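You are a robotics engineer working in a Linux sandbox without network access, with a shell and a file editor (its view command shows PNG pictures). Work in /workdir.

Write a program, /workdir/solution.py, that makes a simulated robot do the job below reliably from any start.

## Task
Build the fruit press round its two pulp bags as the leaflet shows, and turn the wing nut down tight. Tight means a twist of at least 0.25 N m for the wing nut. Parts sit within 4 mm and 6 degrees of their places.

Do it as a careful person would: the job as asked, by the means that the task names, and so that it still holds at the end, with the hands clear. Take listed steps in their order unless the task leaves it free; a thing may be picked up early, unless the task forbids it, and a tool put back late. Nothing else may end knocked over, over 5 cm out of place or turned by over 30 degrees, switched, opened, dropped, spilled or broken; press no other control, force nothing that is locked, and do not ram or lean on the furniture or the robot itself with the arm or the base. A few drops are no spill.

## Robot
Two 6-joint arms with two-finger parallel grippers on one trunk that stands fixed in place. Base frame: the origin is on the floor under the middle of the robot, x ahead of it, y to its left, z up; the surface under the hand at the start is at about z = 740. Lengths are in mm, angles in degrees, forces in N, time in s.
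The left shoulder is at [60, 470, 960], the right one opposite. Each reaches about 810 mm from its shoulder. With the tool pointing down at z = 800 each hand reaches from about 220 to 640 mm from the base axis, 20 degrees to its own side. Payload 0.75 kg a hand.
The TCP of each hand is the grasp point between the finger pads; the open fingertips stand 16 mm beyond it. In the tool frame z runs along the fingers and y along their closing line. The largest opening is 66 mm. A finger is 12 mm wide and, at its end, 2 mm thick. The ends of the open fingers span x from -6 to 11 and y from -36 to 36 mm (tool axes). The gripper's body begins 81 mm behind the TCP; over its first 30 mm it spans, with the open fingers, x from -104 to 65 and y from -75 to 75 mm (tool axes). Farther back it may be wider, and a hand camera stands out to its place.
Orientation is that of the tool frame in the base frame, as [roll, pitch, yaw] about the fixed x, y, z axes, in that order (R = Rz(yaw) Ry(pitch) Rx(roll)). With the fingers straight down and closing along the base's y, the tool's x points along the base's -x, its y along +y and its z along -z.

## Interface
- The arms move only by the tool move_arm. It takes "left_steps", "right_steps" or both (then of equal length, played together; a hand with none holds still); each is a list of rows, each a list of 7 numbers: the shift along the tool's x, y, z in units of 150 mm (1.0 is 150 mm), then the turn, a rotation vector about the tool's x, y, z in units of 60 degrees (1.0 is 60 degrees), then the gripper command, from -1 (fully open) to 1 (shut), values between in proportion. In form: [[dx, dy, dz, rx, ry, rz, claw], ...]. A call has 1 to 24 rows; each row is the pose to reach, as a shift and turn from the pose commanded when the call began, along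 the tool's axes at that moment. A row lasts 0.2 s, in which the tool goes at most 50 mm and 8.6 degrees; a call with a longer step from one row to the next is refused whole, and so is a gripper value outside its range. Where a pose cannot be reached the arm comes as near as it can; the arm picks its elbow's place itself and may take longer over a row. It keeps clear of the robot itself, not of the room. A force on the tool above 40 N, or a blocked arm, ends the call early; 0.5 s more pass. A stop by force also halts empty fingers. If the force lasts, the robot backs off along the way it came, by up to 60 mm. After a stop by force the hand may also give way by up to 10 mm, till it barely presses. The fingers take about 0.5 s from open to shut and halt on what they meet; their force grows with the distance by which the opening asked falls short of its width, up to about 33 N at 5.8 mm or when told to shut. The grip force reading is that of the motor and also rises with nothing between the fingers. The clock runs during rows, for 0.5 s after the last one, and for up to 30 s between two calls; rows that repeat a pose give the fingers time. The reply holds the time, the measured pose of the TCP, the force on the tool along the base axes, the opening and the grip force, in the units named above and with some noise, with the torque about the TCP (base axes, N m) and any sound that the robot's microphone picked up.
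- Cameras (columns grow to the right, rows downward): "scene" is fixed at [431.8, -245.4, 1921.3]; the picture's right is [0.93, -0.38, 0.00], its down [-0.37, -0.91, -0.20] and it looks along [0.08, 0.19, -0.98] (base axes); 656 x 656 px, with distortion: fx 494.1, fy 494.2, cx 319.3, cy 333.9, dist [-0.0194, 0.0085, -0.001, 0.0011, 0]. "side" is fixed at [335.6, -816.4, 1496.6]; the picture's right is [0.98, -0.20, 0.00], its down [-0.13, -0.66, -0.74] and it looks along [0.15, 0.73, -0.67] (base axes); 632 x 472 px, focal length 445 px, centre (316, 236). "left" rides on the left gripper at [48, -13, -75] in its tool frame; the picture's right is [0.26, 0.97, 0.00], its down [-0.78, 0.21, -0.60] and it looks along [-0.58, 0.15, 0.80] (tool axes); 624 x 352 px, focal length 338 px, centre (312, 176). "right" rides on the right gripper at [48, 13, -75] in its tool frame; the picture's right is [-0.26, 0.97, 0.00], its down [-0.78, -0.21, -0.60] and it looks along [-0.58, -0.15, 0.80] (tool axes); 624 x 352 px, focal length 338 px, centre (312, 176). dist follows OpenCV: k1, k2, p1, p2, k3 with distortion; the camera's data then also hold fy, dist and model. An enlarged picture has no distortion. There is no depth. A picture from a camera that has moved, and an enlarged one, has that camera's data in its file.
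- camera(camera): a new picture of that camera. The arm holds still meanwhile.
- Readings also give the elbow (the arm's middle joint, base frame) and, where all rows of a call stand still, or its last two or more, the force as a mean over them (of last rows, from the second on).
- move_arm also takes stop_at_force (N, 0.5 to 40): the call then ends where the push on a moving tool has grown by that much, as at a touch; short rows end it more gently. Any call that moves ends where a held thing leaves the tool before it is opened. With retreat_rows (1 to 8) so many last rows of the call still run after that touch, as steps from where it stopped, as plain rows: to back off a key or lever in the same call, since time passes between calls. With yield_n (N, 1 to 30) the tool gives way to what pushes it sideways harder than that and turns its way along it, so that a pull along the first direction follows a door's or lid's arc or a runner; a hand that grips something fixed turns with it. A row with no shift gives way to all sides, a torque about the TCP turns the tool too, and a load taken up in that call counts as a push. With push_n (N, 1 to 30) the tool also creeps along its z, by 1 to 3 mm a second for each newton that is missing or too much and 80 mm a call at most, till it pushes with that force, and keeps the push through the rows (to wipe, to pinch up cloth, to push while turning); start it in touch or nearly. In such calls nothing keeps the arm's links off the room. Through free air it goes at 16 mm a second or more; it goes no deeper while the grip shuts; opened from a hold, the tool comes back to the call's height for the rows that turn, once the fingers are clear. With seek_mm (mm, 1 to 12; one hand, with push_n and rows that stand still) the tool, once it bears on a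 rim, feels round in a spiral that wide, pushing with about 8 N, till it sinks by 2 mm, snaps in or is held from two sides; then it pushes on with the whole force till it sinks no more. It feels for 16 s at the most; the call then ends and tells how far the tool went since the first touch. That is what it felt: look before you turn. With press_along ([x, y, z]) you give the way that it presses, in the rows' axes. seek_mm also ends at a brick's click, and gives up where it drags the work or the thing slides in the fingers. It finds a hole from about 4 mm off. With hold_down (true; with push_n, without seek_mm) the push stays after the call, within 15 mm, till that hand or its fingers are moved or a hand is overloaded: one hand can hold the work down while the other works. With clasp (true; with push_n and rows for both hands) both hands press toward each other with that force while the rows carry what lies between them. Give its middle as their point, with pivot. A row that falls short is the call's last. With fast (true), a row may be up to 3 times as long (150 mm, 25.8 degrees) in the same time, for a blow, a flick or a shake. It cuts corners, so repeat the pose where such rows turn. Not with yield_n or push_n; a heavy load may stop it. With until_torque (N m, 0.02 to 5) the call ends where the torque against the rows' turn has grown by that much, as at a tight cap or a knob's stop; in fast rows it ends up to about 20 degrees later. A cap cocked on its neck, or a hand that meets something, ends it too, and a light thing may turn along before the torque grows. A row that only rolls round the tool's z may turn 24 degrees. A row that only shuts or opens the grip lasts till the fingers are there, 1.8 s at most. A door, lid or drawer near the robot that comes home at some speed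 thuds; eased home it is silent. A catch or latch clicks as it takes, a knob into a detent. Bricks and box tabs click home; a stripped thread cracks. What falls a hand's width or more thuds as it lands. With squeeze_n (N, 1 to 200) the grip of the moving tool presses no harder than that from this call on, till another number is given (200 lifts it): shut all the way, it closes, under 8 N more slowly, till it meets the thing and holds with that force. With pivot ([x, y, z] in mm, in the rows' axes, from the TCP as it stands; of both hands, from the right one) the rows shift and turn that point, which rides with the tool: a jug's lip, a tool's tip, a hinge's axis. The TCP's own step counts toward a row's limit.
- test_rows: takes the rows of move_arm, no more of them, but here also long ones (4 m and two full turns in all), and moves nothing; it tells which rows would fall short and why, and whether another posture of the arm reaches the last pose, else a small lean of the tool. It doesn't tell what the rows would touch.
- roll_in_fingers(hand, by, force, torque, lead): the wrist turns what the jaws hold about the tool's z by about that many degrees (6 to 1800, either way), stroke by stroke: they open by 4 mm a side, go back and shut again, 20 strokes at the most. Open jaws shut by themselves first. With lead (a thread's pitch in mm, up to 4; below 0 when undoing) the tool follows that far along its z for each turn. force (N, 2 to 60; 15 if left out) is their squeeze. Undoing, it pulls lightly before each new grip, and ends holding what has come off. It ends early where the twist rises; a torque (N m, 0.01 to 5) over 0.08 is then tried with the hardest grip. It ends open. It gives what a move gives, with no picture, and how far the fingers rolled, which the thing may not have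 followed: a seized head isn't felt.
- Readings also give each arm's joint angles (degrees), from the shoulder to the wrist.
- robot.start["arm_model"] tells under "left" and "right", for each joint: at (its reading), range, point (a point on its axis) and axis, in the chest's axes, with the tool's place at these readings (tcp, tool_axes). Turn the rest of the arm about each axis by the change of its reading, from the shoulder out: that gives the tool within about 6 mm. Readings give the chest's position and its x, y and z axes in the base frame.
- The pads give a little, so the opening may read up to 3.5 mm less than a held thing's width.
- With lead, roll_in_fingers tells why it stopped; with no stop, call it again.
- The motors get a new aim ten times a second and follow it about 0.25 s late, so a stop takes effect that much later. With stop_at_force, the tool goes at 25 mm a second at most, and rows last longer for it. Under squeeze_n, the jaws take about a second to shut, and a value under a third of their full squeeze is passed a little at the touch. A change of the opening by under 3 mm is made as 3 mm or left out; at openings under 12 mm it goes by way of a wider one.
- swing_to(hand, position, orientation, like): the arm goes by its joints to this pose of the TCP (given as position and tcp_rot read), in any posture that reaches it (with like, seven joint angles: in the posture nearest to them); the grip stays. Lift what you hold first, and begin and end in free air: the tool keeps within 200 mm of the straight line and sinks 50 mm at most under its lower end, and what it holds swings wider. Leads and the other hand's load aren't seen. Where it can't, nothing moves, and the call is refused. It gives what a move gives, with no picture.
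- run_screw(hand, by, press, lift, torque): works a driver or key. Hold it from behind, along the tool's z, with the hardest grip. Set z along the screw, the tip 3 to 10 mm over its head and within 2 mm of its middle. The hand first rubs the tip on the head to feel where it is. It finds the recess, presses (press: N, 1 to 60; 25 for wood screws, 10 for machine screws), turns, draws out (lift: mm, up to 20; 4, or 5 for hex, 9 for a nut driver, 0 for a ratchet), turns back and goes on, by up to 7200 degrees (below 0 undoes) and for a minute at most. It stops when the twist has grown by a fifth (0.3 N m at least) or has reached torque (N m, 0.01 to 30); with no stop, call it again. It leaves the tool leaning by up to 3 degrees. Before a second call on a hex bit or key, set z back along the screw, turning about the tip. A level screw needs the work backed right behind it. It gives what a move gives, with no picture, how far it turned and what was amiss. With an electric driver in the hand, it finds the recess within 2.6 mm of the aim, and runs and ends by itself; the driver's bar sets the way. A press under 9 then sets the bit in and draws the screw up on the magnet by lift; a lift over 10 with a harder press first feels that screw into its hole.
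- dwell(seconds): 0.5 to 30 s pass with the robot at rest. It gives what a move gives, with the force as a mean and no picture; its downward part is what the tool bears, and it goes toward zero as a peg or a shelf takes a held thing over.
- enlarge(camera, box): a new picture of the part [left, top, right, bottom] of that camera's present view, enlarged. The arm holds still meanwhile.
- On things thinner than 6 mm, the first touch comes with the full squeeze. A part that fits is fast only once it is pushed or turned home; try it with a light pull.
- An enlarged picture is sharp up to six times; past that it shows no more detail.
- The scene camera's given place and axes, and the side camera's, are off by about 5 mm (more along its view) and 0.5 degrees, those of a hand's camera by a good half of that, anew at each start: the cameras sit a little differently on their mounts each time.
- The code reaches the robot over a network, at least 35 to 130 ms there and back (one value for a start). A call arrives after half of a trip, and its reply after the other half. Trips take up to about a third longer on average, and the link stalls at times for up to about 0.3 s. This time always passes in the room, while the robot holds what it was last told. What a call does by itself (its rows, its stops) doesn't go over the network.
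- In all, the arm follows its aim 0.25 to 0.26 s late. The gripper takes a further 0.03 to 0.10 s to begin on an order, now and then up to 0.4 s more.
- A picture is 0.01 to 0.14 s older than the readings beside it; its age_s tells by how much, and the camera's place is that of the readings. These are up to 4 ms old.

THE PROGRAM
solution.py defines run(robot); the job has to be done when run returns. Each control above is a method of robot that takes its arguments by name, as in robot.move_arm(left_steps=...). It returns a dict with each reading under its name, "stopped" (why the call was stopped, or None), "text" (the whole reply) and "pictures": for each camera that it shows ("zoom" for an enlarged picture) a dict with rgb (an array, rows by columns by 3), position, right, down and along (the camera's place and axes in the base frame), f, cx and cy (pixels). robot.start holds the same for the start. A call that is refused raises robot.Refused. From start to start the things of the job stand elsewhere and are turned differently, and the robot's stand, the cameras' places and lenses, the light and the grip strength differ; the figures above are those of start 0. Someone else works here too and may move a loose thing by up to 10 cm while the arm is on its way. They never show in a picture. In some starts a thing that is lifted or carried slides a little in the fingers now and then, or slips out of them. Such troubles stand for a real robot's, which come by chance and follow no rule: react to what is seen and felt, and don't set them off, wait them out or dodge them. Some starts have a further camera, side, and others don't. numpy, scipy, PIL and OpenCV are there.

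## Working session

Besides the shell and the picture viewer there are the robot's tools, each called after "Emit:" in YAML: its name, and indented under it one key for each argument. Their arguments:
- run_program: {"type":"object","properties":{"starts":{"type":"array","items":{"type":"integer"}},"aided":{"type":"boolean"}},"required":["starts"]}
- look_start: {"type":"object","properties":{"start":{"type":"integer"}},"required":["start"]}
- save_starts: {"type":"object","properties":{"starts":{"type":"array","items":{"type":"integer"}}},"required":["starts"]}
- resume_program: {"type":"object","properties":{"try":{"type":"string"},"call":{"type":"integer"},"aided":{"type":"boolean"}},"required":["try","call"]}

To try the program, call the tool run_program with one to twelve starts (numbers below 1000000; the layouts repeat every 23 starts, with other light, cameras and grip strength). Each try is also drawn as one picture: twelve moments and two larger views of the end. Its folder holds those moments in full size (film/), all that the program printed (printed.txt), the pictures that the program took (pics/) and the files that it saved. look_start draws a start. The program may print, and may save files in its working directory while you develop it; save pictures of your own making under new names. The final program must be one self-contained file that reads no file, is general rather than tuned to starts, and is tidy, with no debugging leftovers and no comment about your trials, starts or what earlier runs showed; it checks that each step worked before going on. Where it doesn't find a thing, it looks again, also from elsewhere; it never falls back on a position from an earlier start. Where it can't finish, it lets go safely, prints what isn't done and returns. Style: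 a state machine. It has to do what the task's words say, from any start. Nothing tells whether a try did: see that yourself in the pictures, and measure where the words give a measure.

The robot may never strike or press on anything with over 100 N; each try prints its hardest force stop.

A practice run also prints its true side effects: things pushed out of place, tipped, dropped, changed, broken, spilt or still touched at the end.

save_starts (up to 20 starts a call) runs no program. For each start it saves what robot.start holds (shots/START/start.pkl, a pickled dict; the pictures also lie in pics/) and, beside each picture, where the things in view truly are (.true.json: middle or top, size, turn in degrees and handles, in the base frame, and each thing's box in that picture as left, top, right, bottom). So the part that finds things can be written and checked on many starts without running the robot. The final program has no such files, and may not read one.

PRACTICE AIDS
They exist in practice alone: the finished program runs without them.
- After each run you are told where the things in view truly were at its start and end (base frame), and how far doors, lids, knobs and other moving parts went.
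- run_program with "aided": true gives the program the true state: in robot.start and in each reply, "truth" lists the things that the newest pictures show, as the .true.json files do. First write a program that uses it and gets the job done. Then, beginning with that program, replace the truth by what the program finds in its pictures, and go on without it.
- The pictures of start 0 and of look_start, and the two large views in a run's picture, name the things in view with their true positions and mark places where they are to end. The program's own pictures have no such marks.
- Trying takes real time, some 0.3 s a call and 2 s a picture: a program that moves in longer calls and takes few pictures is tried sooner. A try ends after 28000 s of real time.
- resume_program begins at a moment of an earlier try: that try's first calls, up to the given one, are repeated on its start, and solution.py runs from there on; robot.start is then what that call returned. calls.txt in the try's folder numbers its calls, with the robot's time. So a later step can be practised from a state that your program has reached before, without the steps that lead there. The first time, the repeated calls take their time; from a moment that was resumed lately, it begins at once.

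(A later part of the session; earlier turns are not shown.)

Emit:
run_program:
  starts: [1,4,7,9,32,10,15,16,17,18,19,42]

```text
start 1: the program ran to its end; ended at 756 s after 489 calls; force stops 1, the hardest at 42 N; side effects: none; picture: runs/026_start1/film.png
truly, at the start (base frame, mm): spindle sleeve middle [405.0, -125.0, 792.0], turned -90.0 degrees; stave middle [633.0, 531.0, 745.0], turned -12.0 degrees; stave middle [419.0, 357.0, 812.0], turned -45.0 degrees; stave middle [637.0, 383.0, 802.0], turned 0.0 degrees; stave middle [381.0, 76.0, 757.0], turned 46.0 degrees; stave middle [490.0, 400.0, 767.0], turned -177.0 degrees; stave middle [681.0, 326.0, 757.0], turned 178.0 degrees; stave middle [679.0, 174.0, 757.0], turned -166.0 degrees; stave middle [379.0, 348.0, 757.0], turned -21.0 degrees; stave middle [585.0, 431.0, 757.0], turned 174.0 degrees; stave middle [496.0, 429.0, 757.0], turned 2.0 degrees; top hoop middle [444.0, 234.0, 761.0], turned -179.0 degrees; pulp bag middle [677.0, -175.0, 795.0], turned 139.0 degrees; half-round board middle [560.0, -165.0, 763.0], turned -90.0 degrees; press block middle [694.0, -264.0, 762.0], turned -159.0 degrees; pulp bag middle [540.0, -446.0, 760.0], turned -134.0 degrees
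truly, at the end (base frame, mm): spindle sleeve middle [399.0, -123.0, 792.0], turned -89.0 degrees; stave middle [633.0, 531.0, 745.0], turned -12.0 degrees; stave middle [405.0, 359.0, 812.0], turned -44.0 degrees; stave middle [618.0, 397.0, 801.0], turned 1.0 degrees; stave middle [372.0, 78.0, 757.0], turned 52.0 degrees; stave middle [475.0, 403.0, 767.0], turned -175.0 degrees; stave middle [616.0, 54.0, 852.0], turned -160.0 degrees; stave middle [706.0, 176.0, 745.0], turned 0.0 degrees; stave middle [365.0, 349.0, 757.0], turned -20.0 degrees; stave middle [570.0, 436.0, 757.0], turned 174.0 degrees; stave middle [481.0, 432.0, 757.0], turned 5.0 degrees; top hoop middle [432.0, 237.0, 761.0], turned -178.0 degrees; pulp bag middle [672.0, -167.0, 795.0], turned 140.0 degrees; half-round board middle [554.0, -159.0, 763.0], turned -89.0 degrees; press block middle [693.0, -257.0, 761.0], turned -166.0 degrees; pulp bag middle [541.0, -445.0, 760.0], turned -133.0 degrees
PICK: the left hand did not get hold of the stave
NUDGE: the left arm stopped: stopped in row 3 (left hand): the arm was blocked (hand on something outside); the commanded pose is now the measured one
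NUDGE: the left arm stopped: stopped in row 8 (left hand): the force on the tool passed its limit at 42 N (the readings are from after the stop); the commanded pose is now the measured one
NUDGE: the left arm stopped: stopped in row 19 (left hand): the arm was blocked (hand on something outside); the commanded pose is now the measured one
SURVEY: the scene camera does not show the press clearly
SURVEY: the scene camera does not show the press clearly
SURVEY: the scene camera does not show the press clearly
SURVEY: the scene camera does not show the press clearly
SURVEY: the scene camera does not show the press clearly
SURVEY: the scene camera does not show the press clearly
Not done: fit the stave, fit the bag, tighten the wing nut
time 755 calls 489 pics 197 cpu 331

start 4: the program ran to its end; ended at 801 s after 508 calls; force stops 3, the hardest at 42 N; side effects: none; picture: runs/026_start4/film.png
truly, at the start (base frame, mm): spindle sleeve middle [355.0, -175.0, 792.0], turned -90.0 degrees; stave middle [601.0, 107.0, 757.0], turned -175.0 degrees; stave middle [296.0, 111.0, 752.0], turned 0.0 degrees; stave middle [525.0, 217.0, 812.0], turned -111.0 degrees; stave middle [432.0, 168.0, 757.0], turned 174.0 degrees; stave middle [340.0, 135.0, 757.0], turned 174.0 degrees; stave middle [697.0, 421.0, 745.0], turned -63.0 degrees; stave middle [644.0, 86.0, 800.0], turned 174.0 degrees; stave middle [584.0, 422.0, 755.0], turned 90.0 degrees; stave middle [561.0, 150.0, 812.0], turned -22.0 degrees; stave middle [708.0, 298.0, 745.0], turned 161.0 degrees; top hoop middle [388.0, 308.0, 761.0], turned -124.0 degrees; pulp bag middle [624.0, -213.0, 795.0], turned 114.0 degrees; half-round board middle [325.0, -51.0, 763.0], turned -165.0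 degrees; press block middle [322.0, -119.0, 764.0], turned -173.0 degrees; pulp bag middle [696.0, -335.0, 760.0], turned 99.0 degrees
truly, at the end (base frame, mm): spindle sleeve middle [355.0, -175.0, 792.0], turned -90.0 degrees; stave middle [601.0, 107.0, 757.0], turned -175.0 degrees; stave middle [575.0, -2.0, 852.0], turned -162.0 degrees; stave middle [525.0, 216.0, 812.0], turned -111.0 degrees; stave middle [432.0, 168.0, 757.0], turned 175.0 degrees; stave middle [340.0, 135.0, 757.0], turned 175.0 degrees; stave middle [697.0, 421.0, 745.0], turned -63.0 degrees; stave middle [644.0, 86.0, 800.0], turned 174.0 degrees; stave middle [584.0, 422.0, 755.0], turned 90.0 degrees; stave middle [561.0, 150.0, 812.0], turned -22.0 degrees; stave middle [708.0, 298.0, 745.0], turned 161.0 degrees; top hoop middle [427.0, 295.0, 761.0], turned -124.0 degrees; pulp bag middle [624.0, -213.0, 795.0], turned 114.0 degrees; half-round board middle [325.0, -51.0, 763.0], turned -165.0 degrees; press block middle [322.0, -119.0, 764.0], turned -173.0 degrees; pulp bag middle [696.0, -335.0, 760.0], turned 99.0 degrees
PICK: the right hand did not get hold of the stave
PICK: the left arm stopped: stopped in row 2 (left hand): the force on the tool passed its limit at 42 N (the readings are from after the stop); the commanded pose is now the measured one
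NUDGE: the stave lies otherwise than it seemed
PICK: the left arm stopped: stopped in row 2 (left hand): the force on the tool passed its limit at 41 N (the readings are from after the stop); the commanded pose is now the measured one
PICK: the left arm stopped: stopped in row 2 (left hand): the force on the tool passed its limit at 41 N (the readings are from after the stop); the commanded pose is now the measured one
CHOOSE: no stave can be taken
cut off
time 801 calls 507 pics 195 cpu 205

start 7: the program ran to its end; ended at 802 s after 580 calls; force stops 1, the hardest at 41 N; side effects: none; picture: runs/026_start7/film.png
truly, at the start (base frame, mm): spindle sleeve middle [355.0, -175.0, 792.0], turned -90.0 degrees; stave middle [619.0, 362.0, 764.0], turned 87.0 degrees; stave middle [525.0, 284.0, 812.0], turned -90.0 degrees; stave middle [489.0, 110.0, 757.0], turned 173.0 degrees; stave middle [459.0, 398.0, 757.0], turned -103.0 degrees; stave middle [356.0, 64.0, 757.0], turned 173.0 degrees; stave middle [598.0, 118.0, 757.0], turned 179.0 degrees; stave middle [389.0, 113.0, 757.0], turned 173.0 degrees; stave middle [700.0, 326.0, 745.0], turned -37.0 degrees; stave middle [654.0, 421.0, 754.0], turned 0.0 degrees; stave middle [639.0, 259.0, 756.0], turned 0.0 degrees; top hoop middle [393.0, 258.0, 761.0], turned 72.0 degrees; pulp bag middle [619.0, -228.0, 795.0], turned -160.0 degrees; half-round board middle [497.0, -230.0, 763.0], turned -119.0 degrees; press block middle [430.0, -215.0, 764.0], turned -90.0 degrees; pulp bag middle [695.0, -369.0, 760.0], turned 105.0 degrees
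truly, at the end (base frame, mm): spindle sleeve middle [355.0, -175.0, 792.0], turned -90.0 degrees; stave middle [619.0, 358.0, 757.0], turned 175.0 degrees; stave middle [525.0, 285.0, 812.0], turned -90.0 degrees; stave middle [489.0, 110.0, 757.0], turned 174.0 degrees; stave middle [459.0, 398.0, 757.0], turned -104.0 degrees; stave middle [356.0, 64.0, 757.0], turned 174.0 degrees; stave middle [598.0, 118.0, 757.0], turned 179.0 degrees; stave middle [389.0, 113.0, 757.0], turned 174.0 degrees; stave middle [576.0, -1.0, 852.0], turned -162.0 degrees; stave middle [654.0, 421.0, 754.0], turned 37.0 degrees; stave middle [575.0, -37.0, 852.0], turned -18.0 degrees; top hoop middle [393.0, 258.0, 761.0], turned 72.0 degrees; pulp bag middle [619.0, -228.0, 795.0], turned -160.0 degrees; half-round board middle [497.0, -230.0, 763.0], turned -119.0 degrees; press block middle [430.0, -215.0, 764.0], turned -90.0 degrees; pulp bag middle [553.0, -16.0, 861.0], turned 93.0 degrees
NUDGE: the left arm stopped: stopped in row 5 (left hand): the force on the tool passed its limit at 41 N (the readings are from after the stop); the commanded pose is now the measured one
cut off
time 802 calls 580 pics 211 cpu 184

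start 9: the program ran to its end; ended at 506 s after 356 calls; force stops 0; side effects: none; picture: runs/026_start9/film.png
truly, at the start (base frame, mm): spindle sleeve middle [355.0, -175.0, 792.0], turned -90.0 degrees; stave middle [598.0, 493.0, 745.0], turned -173.0 degrees; stave middle [398.0, 447.0, 745.0], turned 78.0 degrees; stave middle [435.0, 197.0, 776.0], turned 141.0 degrees; stave middle [538.0, 396.0, 812.0], turned 147.0 degrees; stave middle [357.0, 86.0, 757.0], turned 171.0 degrees; stave middle [638.0, 386.0, 756.0], turned -180.0 degrees; stave middle [485.0, 364.0, 757.0], turned -144.0 degrees; stave middle [521.0, 116.0, 757.0], turned 171.0 degrees; stave middle [565.0, 326.0, 812.0], turned 0.0 degrees; stave middle [408.0, 357.0, 757.0], turned 175.0 degrees; top hoop middle [395.0, 230.0, 761.0], turned -90.0 degrees; pulp bag middle [672.0, -156.0, 763.0], turned -32.0 degrees; half-round board middle [510.0, -215.0, 763.0], turned -90.0 degrees; press block middle [570.0, -286.0, 764.0], turned 100.0 degrees; pulp bag middle [604.0, -439.0, 795.0], turned 96.0 degrees
truly, at the end (base frame, mm): spindle sleeve middle [355.0, -175.0, 792.0], turned -90.0 degrees; stave middle [598.0, 493.0, 745.0], turned -173.0 degrees; stave middle [398.0, 447.0, 745.0], turned 78.0 degrees; stave middle [435.0, 197.0, 776.0], turned 141.0 degrees; stave middle [538.0, 396.0, 812.0], turned 147.0 degrees; stave middle [357.0, 86.0, 757.0], turned 172.0 degrees; stave middle [639.0, 386.0, 756.0], turned -180.0 degrees; stave middle [485.0, 364.0, 757.0], turned -144.0 degrees; stave middle [521.0, 116.0, 757.0], turned 172.0 degrees; stave middle [565.0, 326.0, 812.0], turned 0.0 degrees; stave middle [408.0, 357.0, 757.0],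 turned 176.0 degrees; top hoop middle [395.0, 230.0, 761.0], turned -90.0 degrees; pulp bag middle [550.0, -19.0, 861.0], turned 89.0 degrees; half-round board middle [510.0, -215.0, 763.0], turned -90.0 degrees; press block middle [535.0, -315.0, 764.0], turned 101.0 degrees; pulp bag middle [604.0, -439.0, 795.0], turned 96.0 degrees
Not done: tighten the wing nut
time 506 calls 356 pics 140 cpu 91

start 32: the program ran to its end; ended at 435 s after 303 calls; force stops 0; side effects: none; picture: runs/026_start32/film.png
truly, at the start (base frame, mm): spindle sleeve middle [355.0, -175.0, 792.0], turned -90.0 degrees; stave middle [598.0, 493.0, 745.0], turned -173.0 degrees; stave middle [398.0, 447.0, 745.0], turned 78.0 degrees; stave middle [435.0, 197.0, 776.0], turned 141.0 degrees; stave middle [538.0, 396.0, 812.0], turned 147.0 degrees; stave middle [357.0, 86.0, 757.0], turned 171.0 degrees; stave middle [639.0, 386.0, 756.0], turned 180.0 degrees; stave middle [485.0, 364.0, 757.0], turned -144.0 degrees; stave middle [521.0, 116.0, 757.0], turned 171.0 degrees; stave middle [565.0, 326.0, 812.0], turned 0.0 degrees; stave middle [409.0, 357.0, 757.0], turned 175.0 degrees; top hoop middle [395.0, 230.0, 761.0], turned -90.0 degrees; pulp bag middle [672.0, -156.0, 763.0], turned -32.0 degrees; half-round board middle [510.0, -215.0, 763.0], turned -90.0 degrees; press block middle [570.0, -286.0, 764.0], turned 100.0 degrees; pulp bag middle [604.0, -439.0, 795.0], turned 96.0 degrees
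truly, at the end (base frame, mm): spindle sleeve middle [355.0, -175.0, 792.0], turned -90.0 degrees; stave middle [598.0, 493.0, 745.0], turned -173.0 degrees; stave middle [398.0, 447.0, 745.0], turned 78.0 degrees; stave middle [435.0, 197.0, 776.0], turned 141.0 degrees; stave middle [538.0, 396.0, 812.0], turned 147.0 degrees; stave middle [357.0, 86.0, 757.0], turned 172.0 degrees; stave middle [639.0, 386.0, 756.0], turned 180.0 degrees; stave middle [485.0, 364.0, 757.0], turned -144.0 degrees; stave middle [521.0, 116.0, 757.0], turned 172.0 degrees; stave middle [565.0, 326.0, 812.0], turned 0.0 degrees; stave middle [409.0, 357.0, 757.0], turned 176.0 degrees; top hoop middle [395.0, 230.0, 761.0], turned -90.0 degrees; pulp bag middle [552.0, -19.0, 861.0], turned -91.0 degrees; half-round board middle [480.0, -227.0, 763.0], turned -91.0 degrees; press block middle [546.0, -313.0, 764.0], turned 98.0 degrees; pulp bag middle [604.0, -439.0, 795.0], turned 96.0 degrees
Not done: tighten the wing nut
time 435 calls 303 pics 116 cpu 105

start 10: the program ran to its end; ended at 318 s after 237 calls; force stops 0; side effects: none; picture: runs/026_start10/film.png
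truly, at the start (base frame, mm): spindle sleeve middle [355.0, -175.0, 792.0], turned -90.0 degrees; stave middle [410.0, 370.0, 757.0], turned -150.0 degrees; stave middle [378.0, 114.0, 757.0], turned 174.0 degrees; stave middle [332.0, 9.0, 757.0], turned -10.0 degrees; stave middle [480.0, 233.0, 812.0], turned -29.0 degrees; stave middle [487.0, 122.0, 757.0], turned 174.0 degrees; stave middle [528.0, 471.0, 745.0], turned 4.0 degrees; stave middle [683.0, 153.0, 752.0], turned 180.0 degrees; stave middle [709.0, 341.0, 745.0], turned -61.0 degrees; stave middle [643.0, 418.0, 752.0], turned -108.0 degrees; stave middle [483.0, 332.0, 757.0], turned 174.0 degrees; top hoop middle [350.0, 227.0, 761.0], turned 13.0 degrees; pulp bag middle [583.0, -280.0, 795.0], turned 82.0 degrees; half-round board middle [510.0, -215.0, 763.0], turned -90.0 degrees; press block middle [438.0, -232.0, 764.0], turned 104.0 degrees; pulp bag middle [553.0, -513.0, 760.0], turned 176.0 degrees
truly, at the end (base frame, mm): spindle sleeve middle [355.0, -175.0, 792.0], turned -90.0 degrees; stave middle [410.0, 370.0, 757.0], turned -152.0 degrees; stave middle [378.0, 114.0, 757.0], turned 175.0 degrees; stave middle [332.0, 9.0, 757.0], turned -10.0 degrees; stave middle [480.0, 233.0, 812.0], turned -29.0 degrees; stave middle [487.0, 122.0, 757.0], turned 175.0 degrees; stave middle [528.0, 471.0, 745.0], turned 4.0 degrees; stave middle [683.0, 153.0, 752.0], turned 180.0 degrees; stave middle [709.0, 341.0, 745.0], turned -61.0 degrees; stave middle [643.0, 418.0, 752.0], turned -108.0 degrees; stave middle [483.0, 332.0, 757.0], turned 175.0 degrees; top hoop middle [350.0, 227.0, 761.0], turned 13.0 degrees; pulp bag middle [583.0, -280.0, 795.0], turned 82.0 degrees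; half-round board middle [510.0, -215.0, 763.0], turned -90.0 degrees; press block middle [438.0, -232.0, 764.0], turned 104.0 degrees; pulp bag middle [548.0, -21.0, 861.0], turned 90.0 degrees
Not done: tighten the wing nut
time 318 calls 237 pics 91 cpu 64

start 15: the program ran to its end; ended at 808 s after 637 calls; force stops 0; side effects: none; picture: runs/026_start15/film.png
truly, at the start (base frame, mm): spindle sleeve middle [355.0, -175.0, 792.0], turned -90.0 degrees; stave middle [530.0, 332.0, 781.0], turned -78.0 degrees; stave middle [456.0, 430.0, 759.0], turned 143.0 degrees; stave middle [706.0, 341.0, 745.0], turned -136.0 degrees; stave middle [540.0, 111.0, 757.0], turned 172.0 degrees; stave middle [482.0, 208.0, 767.0], turned -13.0 degrees; stave middle [476.0, 230.0, 757.0], turned 165.0 degrees; stave middle [651.0, 160.0, 751.0], turned 177.0 degrees; stave middle [450.0, 340.0, 757.0], turned -42.0 degrees; stave middle [512.0, 491.0, 745.0], turned 171.0 degrees; stave middle [622.0, 212.0, 812.0], turned -56.0 degrees; top hoop middle [344.0, 222.0, 761.0], turned -105.0 degrees; pulp bag middle [446.0, -257.0, 795.0], turned 102.0 degrees; half-round board middle [510.0, -215.0, 763.0], turned -90.0 degrees; press block middle [337.0, -122.0, 764.0], turned 26.0 degrees; pulp bag middle [634.0, -380.0, 795.0], turned -112.0 degrees
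truly, at the end (base frame, mm): spindle sleeve middle [355.0, -175.0, 792.0], turned -90.0 degrees; stave middle [530.0, 332.0, 781.0], turned -78.0 degrees; stave middle [456.0, 430.0, 758.0], turned 142.0 degrees; stave middle [706.0, 341.0, 745.0], turned -136.0 degrees; stave middle [575.0, -2.0, 852.0], turned -162.0 degrees; stave middle [482.0, 208.0, 767.0], turned -13.0 degrees; stave middle [476.0, 230.0, 757.0], turned 165.0 degrees; stave middle [664.0, 172.0, 745.0], turned 126.0 degrees; stave middle [450.0, 340.0, 757.0], turned -42.0 degrees; stave middle [512.0, 491.0, 745.0], turned 171.0 degrees; stave middle [622.0, 212.0, 812.0], turned -56.0 degrees; top hoop middle [344.0, 222.0, 761.0], turned -105.0 degrees; pulp bag middle [446.0, -257.0, 795.0], turned 102.0 degrees; half-round board middle [510.0, -215.0, 763.0], turned -90.0 degrees; press block middle [337.0, -122.0, 764.0], turned 26.0 degrees; pulp bag middle [634.0, -380.0, 795.0], turned -112.0 degrees
PUT: the stave does not go into its place
CHOOSE: no stave can be taken
CHOOSE: no stave can be taken
CHOOSE: no stave can be taken
CHOOSE: no stave can be taken
CHOOSE: no stave can be taken
CHOOSE: no stave can be taken
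CHOOSE: no stave can be taken
cut off
time 808 calls 637 pics 246 cpu 156

start 16: the program ran to its end; ended at 317 s after 208 calls; force stops 0; side effects: none; picture: runs/026_start16/film.png
truly, at the start (base frame, mm): spindle sleeve middle [355.0, -175.0, 792.0], turned -90.0 degrees; stave middle [433.0, 329.0, 757.0], turned 170.0 degrees; stave middle [704.0, 229.0, 745.0], turned -167.0 degrees; stave middle [362.0, -12.0, 757.0], turned 169.0 degrees; stave middle [728.0, 350.0, 745.0], turned 23.0 degrees; stave middle [371.0, 71.0, 757.0], turned 170.0 degrees; stave middle [704.0, 180.0, 745.0], turned -175.0 degrees; stave middle [477.0, 125.0, 757.0], turned 170.0 degrees; stave middle [472.0, 389.0, 757.0], turned -140.0 degrees; stave middle [584.0, 363.0, 757.0], turned 174.0 degrees; stave middle [330.0, 24.0, 757.0], turned 7.0 degrees; top hoop middle [356.0, 209.0, 761.0], turned 102.0 degrees; pulp bag middle [606.0, -232.0, 795.0], turned -167.0 degrees; half-round board middle [510.0, -215.0, 763.0], turned -90.0 degrees; press block middle [545.0, -380.0, 764.0], turned -47.0 degrees; pulp bag middle [686.0, -291.0, 760.0], turned -45.0 degrees
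truly, at the end (base frame, mm): spindle sleeve middle [355.0, -175.0, 792.0], turned -90.0 degrees; stave middle [433.0, 329.0, 757.0], turned 172.0 degrees; stave middle [704.0, 229.0, 745.0], turned -167.0 degrees; stave middle [362.0, -12.0, 757.0], turned 171.0 degrees; stave middle [728.0, 350.0, 745.0], turned 23.0 degrees; stave middle [371.0, 71.0, 757.0], turned 172.0 degrees; stave middle [704.0, 180.0, 745.0], turned -175.0 degrees; stave middle [477.0, 125.0, 757.0], turned 172.0 degrees; stave middle [472.0, 389.0, 757.0], turned -141.0 degrees; stave middle [584.0, 363.0, 757.0], turned 174.0 degrees; stave middle [330.0, 24.0, 757.0], turned 7.0 degrees; top hoop middle [356.0, 209.0, 761.0], turned 102.0 degrees; pulp bag middle [606.0, -232.0, 795.0], turned -167.0 degrees; half-round board middle [510.0, -215.0, 763.0], turned -90.0 degrees; press block middle [545.0, -380.0, 764.0], turned -47.0 degrees; pulp bag middle [551.0, -17.0, 861.0], turned 90.0 degrees
Not done: tighten the wing nut
time 317 calls 208 pics 76 cpu 62

start 17: the program ran to its end; ended at 341 s after 237 calls; force stops 0; side effects: none; picture: runs/026_start17/film.png
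truly, at the start (base frame, mm): spindle sleeve middle [355.0, -175.0, 792.0], turned -90.0 degrees; stave middle [545.0, 312.0, 812.0], turned -104.0 degrees; stave middle [348.0, 58.0, 757.0], turned 171.0 degrees; stave middle [530.0, 247.0, 781.0], turned -56.0 degrees; stave middle [400.0, 177.0, 776.0], turned -86.0 degrees; stave middle [641.0, 206.0, 754.0], turned -180.0 degrees; stave middle [476.0, 120.0, 757.0], turned 171.0 degrees; stave middle [620.0, 420.0, 755.0], turned -90.0 degrees; stave middle [455.0, 331.0, 757.0], turned 171.0 degrees; stave middle [336.0, 106.0, 757.0], turned 133.0 degrees; stave middle [644.0, 368.0, 800.0], turned -5.0 degrees; top hoop middle [395.0, 230.0, 761.0], turned -90.0 degrees; pulp bag middle [647.0, -193.0, 793.0], turned 11.0 degrees; half-round board middle [518.0, -248.0, 763.0], turned 84.0 degrees; press block middle [340.0, -107.0, 764.0], turned -52.0 degrees; pulp bag middle [620.0, -342.0, 795.0], turned 175.0 degrees
truly, at the end (base frame, mm): spindle sleeve middle [355.0, -175.0, 792.0], turned -90.0 degrees; stave middle [545.0, 312.0, 812.0], turned -104.0 degrees; stave middle [575.0, -2.0, 852.0], turned 17.0 degrees; stave middle [530.0, 247.0, 781.0], turned -53.0 degrees; stave middle [398.0, 182.0, 775.0], turned -86.0 degrees; stave middle [641.0, 206.0, 754.0], turned -180.0 degrees; stave middle [575.0, -38.0, 852.0], turned -18.0 degrees; stave middle [620.0, 420.0, 755.0], turned -90.0 degrees; stave middle [455.0, 331.0, 757.0], turned 171.0 degrees; stave middle [336.0, 106.0, 757.0], turned 135.0 degrees; stave middle [644.0, 368.0, 800.0], turned -5.0 degrees; top hoop middle [394.0, 231.0, 761.0], turned -90.0 degrees; pulp bag middle [647.0, -194.0, 793.0], turned 11.0 degrees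; half-round board middle [518.0, -248.0, 763.0], turned 84.0 degrees; press block middle [340.0, -107.0, 764.0], turned -52.0 degrees; pulp bag middle [620.0, -342.0, 795.0], turned 175.0 degrees
Not done: tighten the wing nut
time 341 calls 236 pics 89 cpu 125

start 18: the program ran to its end; ended at 718 s after 445 calls; force stops 0; side effects: none; picture: runs/026_start18/film.png
truly, at the start (base frame, mm): spindle sleeve middle [355.0, -175.0, 792.0], turned -90.0 degrees; stave middle [405.0, 366.0, 757.0], turned 172.0 degrees; stave middle [597.0, 81.0, 765.0], turned 111.0 degrees; stave middle [622.0, 119.0, 757.0], turned 111.0 degrees; stave middle [516.0, 302.0, 767.0], turned -93.0 degrees; stave middle [396.0, -149.0, 757.0], turned 172.0 degrees; stave middle [572.0, 417.0, 800.0], turned -95.0 degrees; stave middle [522.0, 127.0, 772.0], turned 83.0 degrees; stave middle [536.0, 376.0, 757.0], turned 172.0 degrees; stave middle [631.0, 177.0, 812.0], turned 110.0 degrees; stave middle [337.0, 85.0, 757.0], turned 172.0 degrees; top hoop middle [395.0, 230.0, 761.0], turned -90.0 degrees; pulp bag middle [595.0, -215.0, 795.0], turned -90.0 degrees; half-round board middle [510.0, -215.0, 763.0], turned -90.0 degrees; press block middle [394.0, -243.0, 764.0], turned -124.0 degrees; pulp bag middle [618.0, -404.0, 795.0], turned -120.0 degrees
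truly, at the end (base frame, mm): spindle sleeve middle [355.0, -175.0, 792.0], turned -90.0 degrees; stave middle [405.0, 366.0, 757.0], turned 172.0 degrees; stave middle [650.0, 65.0, 757.0], turned 127.0 degrees; stave middle [616.0, 117.0, 757.0], turned 141.0 degrees; stave middle [516.0, 302.0, 767.0], turned -93.0 degrees; stave middle [396.0, -149.0, 757.0], turned 171.0 degrees; stave middle [572.0, 417.0, 800.0], turned -95.0 degrees; stave middle [489.0, 118.0, 767.0], turned 97.0 degrees; stave middle [536.0, 376.0, 757.0], turned 171.0 degrees; stave middle [631.0, 177.0, 812.0], turned 110.0 degrees; stave middle [337.0, 85.0, 757.0], turned 171.0 degrees; top hoop middle [395.0, 230.0, 761.0], turned -90.0 degrees; pulp bag middle [595.0, -215.0, 795.0], turned -90.0 degrees; half-round board middle [510.0, -215.0, 763.0], turned -90.0 degrees; press block middle [394.0, -243.0, 764.0], turned -124.0 degrees; pulp bag middle [618.0, -404.0, 795.0], turned -120.0 degrees
CHOOSE: no stave can be taken
CHOOSE: no stave can be taken
CHOOSE: no stave can be taken
Not done: fit the stave, fit the stave, tighten the wing nut
time 718 calls 445 pics 170 cpu 242

start 19: the program ran to its end; ended at 610 s after 429 calls; force stops 1, the hardest at 40 N; side effects: none; picture: runs/026_start19/film.png
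truly, at the start (base frame, mm): spindle sleeve middle [355.0, -175.0, 792.0], turned -90.0 degrees; stave middle [521.0, 419.0, 800.0], turned 95.0 degrees; stave middle [494.0, 390.0, 757.0], turned -115.0 degrees; stave middle [456.0, 113.0, 757.0], turned 170.0 degrees; stave middle [575.0, 258.0, 812.0], turned -64.0 degrees; stave middle [377.0, 349.0, 757.0], turned 170.0 degrees; stave middle [476.0, 344.0, 812.0], turned 154.0 degrees; stave middle [619.0, 385.0, 757.0], turned -171.0 degrees; stave middle [313.0, 112.0, 757.0], turned 6.0 degrees; stave middle [520.0, 169.0, 813.0], turned 0.0 degrees; stave middle [484.0, 192.0, 812.0], turned -71.0 degrees; top hoop middle [365.0, 234.0, 761.0], turned -104.0 degrees; pulp bag middle [624.0, -233.0, 795.0], turned -42.0 degrees; half-round board middle [495.0, -282.0, 763.0], turned 101.0 degrees; press block middle [315.0, 18.0, 764.0], turned 97.0 degrees; pulp bag middle [689.0, -359.0, 766.0], turned 125.0 degrees
truly, at the end (base frame, mm): spindle sleeve middle [355.0, -175.0, 792.0], turned -90.0 degrees; stave middle [521.0, 419.0, 800.0], turned 95.0 degrees; stave middle [494.0, 390.0, 757.0], turned -115.0 degrees; stave middle [456.0, 113.0, 757.0], turned 170.0 degrees; stave middle [575.0, 258.0, 812.0], turned -64.0 degrees; stave middle [377.0, 349.0, 757.0], turned 170.0 degrees; stave middle [476.0, 344.0, 812.0], turned 154.0 degrees; stave middle [619.0, 385.0, 757.0], turned -171.0 degrees; stave middle [313.0, 112.0, 757.0], turned 6.0 degrees; stave middle [517.0, 169.0, 813.0], turned 0.0 degrees; stave middle [484.0, 192.0, 812.0], turned -71.0 degrees; top hoop middle [365.0, 234.0, 761.0], turned -104.0 degrees; pulp bag middle [624.0, -233.0, 795.0], turned -42.0 degrees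; half-round board middle [495.0, -282.0, 763.0], turned 101.0 degrees; press block middle [315.0, 18.0, 764.0], turned 97.0 degrees; pulp bag middle [689.0, -359.0, 766.0], turned 125.0 degrees
PICK: the left arm stopped: stopped in row 4 (left hand): the held thing left the tool; the commanded pose is now the measured one
PICK: the stave has left the left hand
NUDGE: the stave is not where it was
PICK: the stave has left the left hand
PICK: what the left hand took does not come up
NUDGE: the stave is not where it was
PICK: the stave has left the left hand
CHOOSE: no stave can be taken
CHOOSE: no stave can be taken
Not done: fit the stave, fit the bag, tighten the wing nut
time 610 calls 429 pics 172 cpu 173

start 42: the program ran to its end; ended at 662 s after 428 calls; force stops 1, the hardest at 40 N; side effects: none; picture: runs/026_start42/film.png
truly, at the start (base frame, mm): spindle sleeve middle [355.0, -175.0, 792.0], turned -90.0 degrees; stave middle [521.0, 419.0, 800.0], turned 95.0 degrees; stave middle [494.0, 390.0, 757.0], turned -115.0 degrees; stave middle [456.0, 113.0, 757.0], turned 170.0 degrees; stave middle [575.0, 258.0, 812.0], turned -64.0 degrees; stave middle [377.0, 349.0, 757.0], turned 170.0 degrees; stave middle [476.0, 344.0, 812.0], turned 154.0 degrees; stave middle [619.0, 385.0, 757.0], turned -171.0 degrees; stave middle [313.0, 112.0, 757.0], turned 6.0 degrees; stave middle [520.0, 169.0, 813.0], turned 0.0 degrees; stave middle [484.0, 192.0, 812.0], turned -71.0 degrees; top hoop middle [365.0, 234.0, 761.0], turned -104.0 degrees; pulp bag middle [624.0, -233.0, 795.0], turned -42.0 degrees; half-round board middle [495.0, -282.0, 763.0], turned 101.0 degrees; press block middle [315.0, 18.0, 764.0], turned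 97.0 degrees; pulp bag middle [689.0, -359.0, 766.0], turned 125.0 degrees
truly, at the end (base frame, mm): spindle sleeve middle [355.0, -175.0, 792.0], turned -90.0 degrees; stave middle [521.0, 419.0, 800.0], turned 95.0 degrees; stave middle [494.0, 390.0, 757.0], turned -115.0 degrees; stave middle [456.0, 113.0, 757.0], turned 170.0 degrees; stave middle [575.0, 258.0, 812.0], turned -64.0 degrees; stave middle [377.0, 349.0, 757.0], turned 170.0 degrees; stave middle [476.0, 344.0, 812.0], turned 154.0 degrees; stave middle [619.0, 385.0, 757.0], turned -171.0 degrees; stave middle [313.0, 112.0, 757.0], turned 6.0 degrees; stave middle [516.0, 169.0, 813.0], turned 0.0 degrees; stave middle [484.0, 192.0, 812.0], turned -71.0 degrees; top hoop middle [365.0, 234.0, 761.0], turned -104.0 degrees; pulp bag middle [624.0, -233.0, 795.0], turned -42.0 degrees; half-round board middle [495.0, -282.0, 763.0], turned 101.0 degrees; press block middle [315.0, 18.0, 764.0], turned 97.0 degrees; pulp bag middle [689.0, -359.0, 766.0], turned 125.0 degrees
PICK: the left arm stopped: stopped in row 5 (left hand): the held thing left the tool; the commanded pose is now the measured one
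PICK: the stave has left the left hand
NUDGE: the stave is not where it was
PICK: the stave has left the left hand
PICK: the stave has left the left hand
PICK: the stave is not where it was
PICK: the stave is not where it was
CHOOSE: no stave can be taken
CHOOSE: no stave can be taken
Not done: fit the stave, fit the bag, tighten the wing nut
time 662 calls 428 pics 172 cpu 201
```

```bash
cd /workdir && cat st lg; for s in 1 4; do echo == $s; W=230 ./st 26 $s; done
```

```text
#!/bin/bash
# st run start [from to]: states and troubles only
./lg $1 $2 ${3:-0} ${4:-99999} | grep -E "^[0-9]+s c[0-9]+ (PICK|NUDGE|ADJUST|EXAMINE|HAND_OVER|PUT|LAY_DOWN|PRINT|SURVEY|STOPPED|REFUSED|CRANK |TWIST )" | sed -E 's/ (stave|bag|hoop|board|block|plate|nut|sleeve) (take|put|pass take|nudge)//; s/ way\[[^]]*\]//; s/ in\[\[.*score/ score/; s/; the commanded.*//; s/move_arm stopped in //' | cut -c1-${W:-150}
#!/bin/bash
# lg run start from to : compact log
awk -v a=${3:-0} -v b=${4:-99999} '{c=substr($2,2)+0; if(c>=a&&c<=b) print}' /workdir/runs/$(printf %03d $1)_start$2/log.txt | sed -E 's/ u[0-9]+ +/ /; s/\[ +/[/g; s/ +/ /g; s/\. / /g; s/\.\]/]/g; s/, /,/g' | cut -c1-${W:-230}
== 1
5s c3 SURVEY sleeve 
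73s c58 NUDGE top stave[111 296 757] left tip[109 244 769] dir[0.49,0.25,-0.84] stroke[20 62 0] to[132 358 757] score -13.4
127s c75 SURVEY stave 
157s c101 PICK stave[123 332 760] left w30 pad[3 0 -56] dir[0.21,-0.3,-0.93] q[-0 64 41 18 63 -96] then right score 0.7 skew 0
189s c112 PRINT PICK: the left hand did not get hold of the stave
193s c115 SURVEY stave 
218s c140 NUDGE top stave[131 334 751] left tip[137 384 762] dir[0.6,-0.34,-0.72] stroke[20 62 0] to[152 396 745] score -9.8
272s c157 SURVEY stave 
302s c185 NUDGE side stave[152 398 744] left tip[179 450 749] dir[0.64,-0.28,-0.72] stroke[-40 1 0] to[132 396 744] score -0.4
357s c204 STOPPED row 3 (left hand): the arm was blocked (hand on something outside)
357s c204 PRINT NUDGE: the left arm stopped: stopped in row 3 (left hand): the arm was blocked (hand on something outside)
360s c206 SURVEY stave 
392s c234 PICK stave[160 427 745] left w30 pad[3 0 -26] dir[0.46,-0.19,-0.87] q[-3 58 59 20 37 -39] then right score 3.4 skew 0
409s c245 HAND_OVER stave[-185 -25 920] right w30 pad[-3 0 53] dir[-0.0,0.89,-0.46] q[41 27 110 97 45 84] then None score -0.2 skew 0
436s c264 PUT [55 18 852] drop 2 q[49 60 46 -100 26 105] score 0.0
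494s c314 NUDGE top stave[110 144 757] left tip[116 165 769] dir[0.54,-0.05,-0.84] stroke[29 90 0] to[139 234 757] score -15.9
544s c329 SURVEY stave 
586s c358 NUDGE top stave[119 149 755] left tip[83 107 769] dir[0.49,-0.49,-0.72] stroke[38 12 0] to[143 167 745] score -15.1
632s c370 STOPPED row 8 (left hand): the force on the tool passed its limit at 42 N (the readings are from after the stop)
632s c370 PRINT NUDGE: the left arm stopped: stopped in row 8 (left hand): the force on the tool passed its limit at 42 N (the readings are from after the stop)
636s c372 SURVEY stave 
668s c400 NUDGE top stave[128 145 762] left tip[129 147 774] dir[0.69,-0.06,-0.72] stroke[0 125 0] to[128 270 762] score -16.8
718s c413 STOPPED row 19 (left hand): the arm was blocked (hand on something outside)
718s c413 PRINT NUDGE: the left arm stopped: stopped in row 19 (left hand): the arm was blocked (hand on something outside)
721s c415 SURVEY stave 
730s c429 PRINT SURVEY: the scene camera does not show the press clearly
733s c430 SURVEY stave 
735s c441 PRINT SURVEY: the scene camera does not show the press clearly
738s c442 SURVEY stave 
740s c453 PRINT SURVEY: the scene camera does not show the press clearly
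743s c454 SURVEY stave 
745s c465 PRINT SURVEY: the scene camera does not show the press clearly
748s c466 SURVEY stave 
750s c477 PRINT SURVEY: the scene camera does not show the press clearly
753s c478 SURVEY stave 
755s c489 PRINT SURVEY: the scene camera does not show the press clearly
755s c489 PRINT Not done: fit the stave,fit the bag,tighten the wing nut
== 4
6s c3 SURVEY sleeve 
73s c58 PICK stave[-222 132 761] right w30 pad[3 -0 53] dir[-0.2,0.18,-0.96] q[58 55 59 25 62 146] then None score 13.4 skew 0
117s c68 PRINT PICK: the right hand did not get hold of the stave
120s c70 SURVEY stave 
154s c96 NUDGE side stave[-242 134 745] left tip[-247 62 747] dir[-0.51,-0.2,-0.84] stroke[-27 122 0] to[-239 245 745] score -0.3
194s c108 SURVEY stave 
226s c134 PICK stave[-255 262 744] left w30 pad[3 0 -26] dir[-0.34,-0.41,-0.84] q[25 27 130 -138 -44 31] then right score 0.1 skew 29
260s c147 STOPPED row 2 (left hand): the force on the tool passed its limit at 42 N (the readings are from after the stop)
260s c147 PRINT PICK: the left arm stopped: stopped in row 2 (left hand): the force on the tool passed its limit at 42 N (the readings are from after the stop)
263s c149 SURVEY stave 
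336s c207 NUDGE side stave[-254 262 746] left tip[-268 315 750] dir[-0.46,-0.29,-0.84] stroke[19 6 0] to[-244 268 746] score 3.4
373s c213 PRINT NUDGE: the stave lies otherwise than it seemed
377s c215 SURVEY stave 
406s c241 NUDGE side stave[-253 261 745] left tip[-264 190 745] dir[-0.46,-0.29,-0.84] stroke[-4 95 0] to[-244 353 745] score 1.8
440s c252 SURVEY stave 
466s c277 PICK stave[-248 360 746] left w30 pad[2 -0 -2] dir[-0.39,-0.63,-0.67] q[2 33 131 -136 -58 15] then right score 6.0 skew 13
491s c287 STOPPED row 2 (left hand): the force on the tool passed its limit at 41 N (the readings are from after the stop)
491s c287 PRINT PICK: the left arm stopped: stopped in row 2 (left hand): the force on the tool passed its limit at 41 N (the readings are from after the stop)
494s c289 SURVEY stave 
522s c316 PICK stave[-248 362 745] left w30 pad[3 -0 -1] dir[-0.28,-0.2,-0.94] q[19 22 134 20 40 41] then right score 3.9 skew 26
542s c325 STOPPED row 2 (left hand): the force on the tool passed its limit at 41 N (the readings are from after the stop)
542s c325 PRINT PICK: the left arm stopped: stopped in row 2 (left hand): the force on the tool passed its limit at 41 N (the readings are from after the stop)
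545s c327 SURVEY stave 
616s c383 NUDGE side stave[-248 362 745] left tip[-263 291 746] dir[-0.36,-0.41,-0.84] stroke[1 95 0] to[-234 453 745] score 9.2
650s c395 SURVEY stave 
674s c420 PICK stave[-240 459 746] left w30 pad[3 0 -43] dir[-0.18,-0.45,-0.87] q[-19 25 132 25 48 23] then right score 10.5 skew 0
694s c435 HAND_OVER stave[-131 -47 1000] right w30 pad[0 0 52] dir[0.72,0.57,0.39] q[52 20 133 -158 87 -145] then None score 4.7 skew 0
722s c455 PUT [55 18 852] drop 2 q[50 44 76 76 -38 -52] score 3.6
735s c458 REFUSED swing_to it found no way there; nothing moved
767s c485 PRINT CHOOSE: no stave can be taken
775s c486 SURVEY stave 
```

```bash
cd /workdir && ./lg 26 1 58 75 | grep -v "cam \|cal "; ./lg 26 1 140 157 | grep -v "cam \|cal "; ./lg 26 1 185 206 | grep -v "cam \|cal ";  ./lg 26 1 314 415 | grep -v "cam \|cal \|swing\|pan q" | cut -c1-200
```

```text
73s c58 swing r [0 -45 117 0 105 0] 1 err [0.3 -0.6 0.1 0.2 0.4 0.8]
73s c58 survey hoo[-126,204,762]q76 bag[107,-206,795]q74 bag[-31,-476,761]q59 nut[-198,-368,765]q67 pla[-88,-313,758]q72 boa[-10,-195,763]q71 boa[86,-416,763]q64 blo[-179,-76,764]q74 blo[124,-294,762]q66 sle[-165,-155,792]q87 sta[
73s c58 LAYOUT 1 [array([110.,144.,757]),array([111.,296.,757]),array([-31.,-476.,761])]
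73s c58 CHOOSE stave 
73s c58 NUDGE stave nudge top stave[111 296 757] left tip[109 244 769] dir[0.49,0.25,-0.84] stroke[20 62 0] to[132 358 757] score -13.4
104s c59 jaws l 0 -> 0.0 force 25.8
108s c60 swing l [28 47 67 -36 51 -13] 1 err [0.4 -0.4 0.3 -0.4 0 -0.2]
109s c61 glide l 4mm miss [0.4 0.8 3 ] F [-9 5 0] open 0.0
109s c62 fit1 close_in stave q0.80 views [25] d [0.5 0.1 0.1 0.1 -0.7 -0 ] at [112 296.5 757.3]
110s c63 glide l 35mm miss [1 1.9 3.7] F [-9 4 2] open 0.0
110s c64 fit2 close_in stave q0.80 views [25,26] d [0.6 0.1 0.1 0.1 -0.5 0.2] at [112 296.4 757.3]
112s c65 glide l 3mm miss [-0.6 0.1 1.6] F [-10 6 1] open 0.0
113s c66 glide l 36mm miss [0.4 -0.7 1.3] F [-12 7 1] open 0.0
115s c67 glide l 7mm miss [-0.2 -0.5 1 ] F [5 -3 16] open 0.0
118s c68 glide l 8mm miss [-15.4 -55.1 0.2] F [1 -10 10] open 0.0
119s c69 glide l 68mm miss [-3.4 -1 -10 ] F [-7 3 8] open 0.0
120s c70 glide l 4mm miss [0 8 -7.9] F [15 -3 1] open 0.0
121s c71 glide l 3mm miss [1.6 15.5 -6.5] F [10 1 3] open 0.0
122s c72 glide l 13mm miss [0.1 11 -4.3] F [4 2 2] open 0.0
123s c73 glide l 0mm miss [0 -0.2 -0.3] F [-1 1 10] open 0.0
125s c74 glide l 2mm miss [-1.6 0.3 -5.1] F [11 -5 -6] open 0.0
127s c75 glide l 67mm miss [-1.4 -1 -5.3] F [12 -4 -5] open 0.0
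127s c75 SURVEY stave 
218s c140 swing l [0 -45 117 0 105 0] 1 err [0.6 -0.8 0.5 0 -0.7 0.8]
218s c140 survey sle[-165,-155,792]q87 sta[64,502,745]q88 sta[110,144,757]q81 sta[-189,46,757]q79 sta[-74,399,757]q78 sta[15,401,757]q77 blo[-179,-76,764]q74 bag[107,-206,795]q74 hoo[-126,204,761]q74 pla[-88,-313,758]q72 sta[-151,
218s c140 CHOOSE stave 
218s c140 NUDGE stave nudge top stave[131 334 751] left tip[137 384 762] dir[0.6,-0.34,-0.72] stroke[20 62 0] to[152 396 745] score -9.8
249s c141 jaws l 0 -> 0.0 force 24.8
252s c142 swing_to [-4 30 0 90 -109 -14 90] [-3.7,30.6,0.0,90.9,-109.9,-13.6,91.9]
255s c144 swing l [-4 40 88 -121 -28 101] 1 err [0.2 -0.1 -0 -0.6 -0.3 0.8]
256s c145 glide l 1mm miss [0.3 -1.2 1.2] F [-1 -0 3] open 0.0
256s c146 fit5 close_in stave q0.52 views [55] d [-0.7 0.3 -0.7 1.2 2.4 -0.8] at [130.8 334.2 750.1]
258s c147 glide l 35mm miss [-0.6 -0.7 1.8] F [-8 -0 3] open 0.0
258s c148 fit6 close_in stave q0.58 views [55,56] d [-0 -1.8 -1.2 -1 3.6 -2 ] at [131.4 332.1 749.6]
259s c149 glide l 4mm miss [-1.1 1.1 1.6] F [-6 -2 2] open 0.0
261s c150 glide l 36mm miss [0.3 -0.2 1.9] F [-6 0 2] open 0.0
262s c151 glide l 10mm miss [0 0.2 -0.8] F [0 2 17] open 0.0
265s c152 glide l 39mm miss [-0.5 -28.4 0.3] F [-8 -6 15] open 0.0
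266s c153 glide l 9mm miss [0.7 -29 -0 ] F [-8 -5 15] open 0.0
267s c154 glide l 20mm miss [0.5 -18.7 0.4] F [8 -2 7] open 0.0
268s c155 glide l 0mm miss [-0.1 0.1 -0 ] F [-4 -1 10] open 0.0
270s c156 glide l 5mm miss [-1.1 -1.4 -1.6] F [2 0 -5] open 0.0
272s c157 glide l 70mm miss [0 -0.4 -0.2] F [6 2 -5] open 0.0
272s c157 SURVEY stave 
302s c185 swing r [0 -45 117 0 105 0] 1 err [0.3 -0.1 -0.2 -0 0.1 0.7]
302s c185 survey sta[63,502,745]q78 sle[-165,-155,792]q87 sta[109,144,757]q82 sta[-189,46,757]q79 sta[-80,370,768]q72 sta[-74,399,757]q79 sta[15,402,757]q75 blo[-179,-76,764]q74 bag[107,-206,795]q74 hoo[-126,204,762]q72 pla[-88,-3
302s c185 CHOOSE stave 
302s c185 NUDGE stave nudge side stave[152 398 744] left tip[179 450 749] dir[0.64,-0.28,-0.72] stroke[-40 1 0] to[132 396 744] score -0.4
302s c185 jaws l 0 -> 0.0 force 25.0
335s c186 swing_to [-9 36 0 79 -114 -14 97] [-8.2,36.5,0.0,79.9,-114.8,-13.6,98.1]
338s c188 swing l [-9 48 75 -129 -30 110] 1 err [0 -0 0.1 -0.3 0.2 0.6]
339s c189 glide l 0mm miss [-0.5 0.5 -0.5] F [-1 -0 -1] open 0.0
339s c190 fit7 close_in stave q0.71 views [70] d [-1.2 -0.5 -0.4 0.3 0.2 0 ] at [150.9 397.3 744 ]
341s c191 glide l 35mm miss [-0.6 -0.7 -0.2] F [-9 -1 3] open 0.0
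341s c192 fit8 close_in stave q0.75 views [70,71] d [-0.3 -0.9 0.4 -0 9.1 -0.6] at [151.7 396.9 744.9]
342s c193 glide l 6mm miss [0.7 1 0.9] F [-12 -1 2] open 0.0
344s c194 glide l 35mm miss [-1.2 -0.2 0.1] F [-10 -0 3] open 0.0
345s c195 glide l 9mm miss [2.1 0.4 2.1] F [15 2 -2] open 0.0
347s c196 glide l 41mm miss [2.1 15.5 1.1] F [13 4 -2] open 0.0
348s c197 glide l 2mm miss [2.6 25.7 0.9] F [11 7 -4] open 0.0
349s c198 glide l 1mm miss [2.3 35.6 0.8] F [12 7 -2] open 0.0
350s c199 glide l 0mm miss [2 45.4 0.9] F [11 9 -3] open 0.0
352s c200 glide l 4mm miss [2.8 51.6 1.3] F [-6 8 5] open 0.0
353s c201 glide l 1mm miss [4.6 61.5 1.2] F [6 11 1] open 0.0
354s c202 glide l 3mm miss [3.7 71.7 1.6] F [13 14 -3] open 0.0
355s c203 glide l 2mm miss [5.1 81 1.6] F [-8 13 5] open 0.0
357s c204 STOPPED move_arm stopped in row 3 (left hand): the arm was blocked (hand on something outside); the commanded pose is now the measured one [([0.14,-0.08,0.0],[0.2,0.2,-0.2]),([0.0,-0.05,-0.02],[1.5,0.9,0.6])]
357s c204 PRINT NUDGE: the left arm stopped: stopped in row 3 (left hand): the arm was blocked (hand on something outside); the commanded pose is now the measured one
357s c204 RECOVER stave 
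360s c206 glide l 77mm miss [6 0.6 11.5] F [9 1 -5] open 0.0
360s c206 SURVEY stave 
494s c314 fit21 inspect stave q0.74 views [109,110,111] d [0.6 0.3 1 0.4 -0.7 1.9] at [56.1 18.3 853 ]
494s c314 MISFIT stave [0.32,0.14] [0.6 0.3 1 0.4 -0.7 1.9]
494s c314 CHOOSE stave 
494s c314 NUDGE stave nudge top stave[110 144 757] left tip[116 165 769] dir[0.54,-0.05,-0.84] stroke[29 90 0] to[139 234 757] score -15.9
523s c315 jaws l 0 -> 0.0 force 25.3
530s c319 glide l 4mm miss [0.1 1.7 -0.1] F [-8 4 1] open 0.0
530s c320 fit22 close_in stave q0.74 views [112] d [0.6 -0.6 -0.4 -1.3 0.3 -1.1] at [110.1 143.4 756.7]
532s c321 glide l 36mm miss [0.1 0.3 0.8] F [-10 6 1] open 0.0
532s c322 fit23 close_in stave q0.77 views [112,113] d [0.8 -0.5 -0.1 -1.7 -0.1 -0.9] at [110.3 143.5 757 ]
534s c323 glide l 36mm miss [-0.5 -1.3 0.1] F [-12 7 2] open 0.0
535s c324 glide l 8mm miss [3.7 -0.4 0.8] F [-1 -0 13] open 0.0
539s c325 glide l 97mm miss [-6.8 3.3 -12.9] F [5 -2 -0] open 0.0
540s c326 glide l 9mm miss [-8.8 4.4 -20.3] F [-15 5 6] open 0.0
541s c327 glide l 0mm miss [0.3 -0 -0.2] F [-11 3 12] open 0.0
543s c328 glide l 4mm miss [-0.2 -0.5 -3.1] F [14 -5 -5] open 0.0
544s c329 glide l 49mm miss [-0.8 1.7 -2.6] F [13 -4 -4] open 0.0
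544s c329 SURVEY stave 
568s c346 glide l 5mm miss [-0.3 -2.1 -1.5] F [-6 3 1] open 0.0
570s c349 glide l 7mm miss [-0.6 -0.7 -1.3] F [-5 2 1] open 0.0
573s c352 glide l 8mm miss [0.5 -0.2 1.1] F [-6 1 1] open 0.0
582s c356 glide r 5mm miss [-0 -2.3 -2.6] F [-4 -5 -2] open 34.8
586s c358 survey sle[-165,-155,792]q87 sta[-151,327,812]q79 sta[-189,46,757]q79 sta[63,502,745]q78 sta[15,402,757]q75 blo[-179,-76,764]q74 hoo[-126,204,761]q74 bag[107,-206,795]q74 sta[-80,370,768]q75
586s c358 CHOOSE stave 
586s c358 NUDGE stave nudge top stave[119 149 755] left tip[83 107 769] dir[0.49,-0.49,-0.72] stroke[38 12 0] to[143 167 745] score -15.1
586s c358 jaws l 0 -> 0.0 force 25.4
623s c362 glide l 1mm miss [1 0.4 2.7] F [-7 2 2] open 0.0
623s c363 fit24 close_in stave q0.74 views [127] d [1.8 -7.6 -1.8 1.9 -2 1.5] at [120.3 141.4 753.6]
625s c364 glide l 46mm miss [-0.7 0.2 2.3] F [-7 3 4] open 0.0
625s c365 fit25 close_in stave q0.70 views [127,128] d [1.2 -2.8 0 0.4 -0.7 0.2] at [119.7 146.2 755.5]
626s c366 glide l 10mm miss [3.6 1.5 3.8] F [8 -3 -5] open 0.0
627s c367 glide l 6mm miss [-1.4 -0.7 0.9] F [-1 0 2] open 0.0
629s c368 glide l 36mm miss [0.3 -0.8 -0 ] F [-8 4 3] open 0.0
630s c369 glide l 11mm miss [-0.8 -0.6 1 ] F [-12 5 9] open 0.0
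632s c370 STOPPED move_arm stopped in row 8 (left hand): the force on the tool passed its limit at 42 N (the readings are from after the stop); the commanded pose is now the measured one [([0.68,0.77,
632s c370 PRINT NUDGE: the left arm stopped: stopped in row 8 (left hand): the force on the tool passed its limit at 42 N (the readings are from after the stop); the commanded pose is now the measured
632s c370 RECOVER stave 
636s c372 glide l 81mm miss [5.5 -1 17 ] F [11 -4 -5] open 0.0
636s c372 SURVEY stave 
650s c388 glide l 3mm miss [-0.6 0.4 -3.7] F [-0 1 -3] open 0.0
653s c391 glide l 7mm miss [1.3 -0.4 -3.1] F [10 -1 -2] open 0.0
655s c394 glide l 6mm miss [0.4 -0.9 0.5] F [10 1 -2] open 0.0
664s c398 glide r 6mm miss [-0.8 0.2 0.9] F [-4 -6 -1] open 34.8
668s c400 survey sle[-165,-155,792]q87 sta[-151,327,812]q79 sta[-189,46,757]q79 sta[63,502,745]q78 sta[-80,370,768]q75 sta[15,402,757]q75 blo[-179,-76,764]q74 hoo[-126,204,762]q74 bag[107,-206,795]q74
668s c400 CHOOSE stave 
668s c400 NUDGE stave nudge top stave[128 145 762] left tip[129 147 774] dir[0.69,-0.06,-0.72] stroke[0 125 0] to[128 270 762] score -16.8
668s c400 jaws l 0 -> 0.0 force 26.3
706s c404 glide l 2mm miss [0.4 -0.2 1.7] F [-8 5 3] open 0.0
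706s c405 fit26 close_in stave q0.56 views [142] d [-0.7 -0.7 -1.5 -1.1 2.5 0.1] at [126.8 144.5 760.5]
707s c406 glide l 37mm miss [1.6 -0.2 2.4] F [-10 4 2] open 0.0
707s c407 fit27 close_in stave q0.51 views [142,143] d [0 -0.7 -2.5 -1.4 3.1 -0.6] at [127.6 144.5 759.6]
708s c408 glide l 3mm miss [0.8 -0.7 0.3] F [-9 6 2] open 0.0
710s c409 glide l 33mm miss [1.3 0.1 3 ] F [-12 6 2] open 0.0
711s c410 glide l 1mm miss [1.2 -1.1 2.7] F [0 -0 3] open 0.0
712s c411 glide l 3mm miss [-0.6 -0.7 -0.2] F [4 -3 -0] open 0.0
714s c412 glide l 18mm miss [-3.3 1.2 -11.2] F [-4 1 10] open 0.0
718s c413 STOPPED move_arm stopped in row 19 (left hand): the arm was blocked (hand on something outside); the commanded pose is now the measured one [([-0.15,-0.12,-0.02],[-6.2,4.0,1.7]),([-0.01,-0.0
718s c413 PRINT NUDGE: the left arm stopped: stopped in row 19 (left hand): the arm was blocked (hand on something outside); the commanded pose is now the measured one
718s c413 RECOVER stave 
721s c415 glide l 84mm miss [4.6 -3.6 14.2] F [4 -3 -5] open 0.0
721s c415 SURVEY stave 
```

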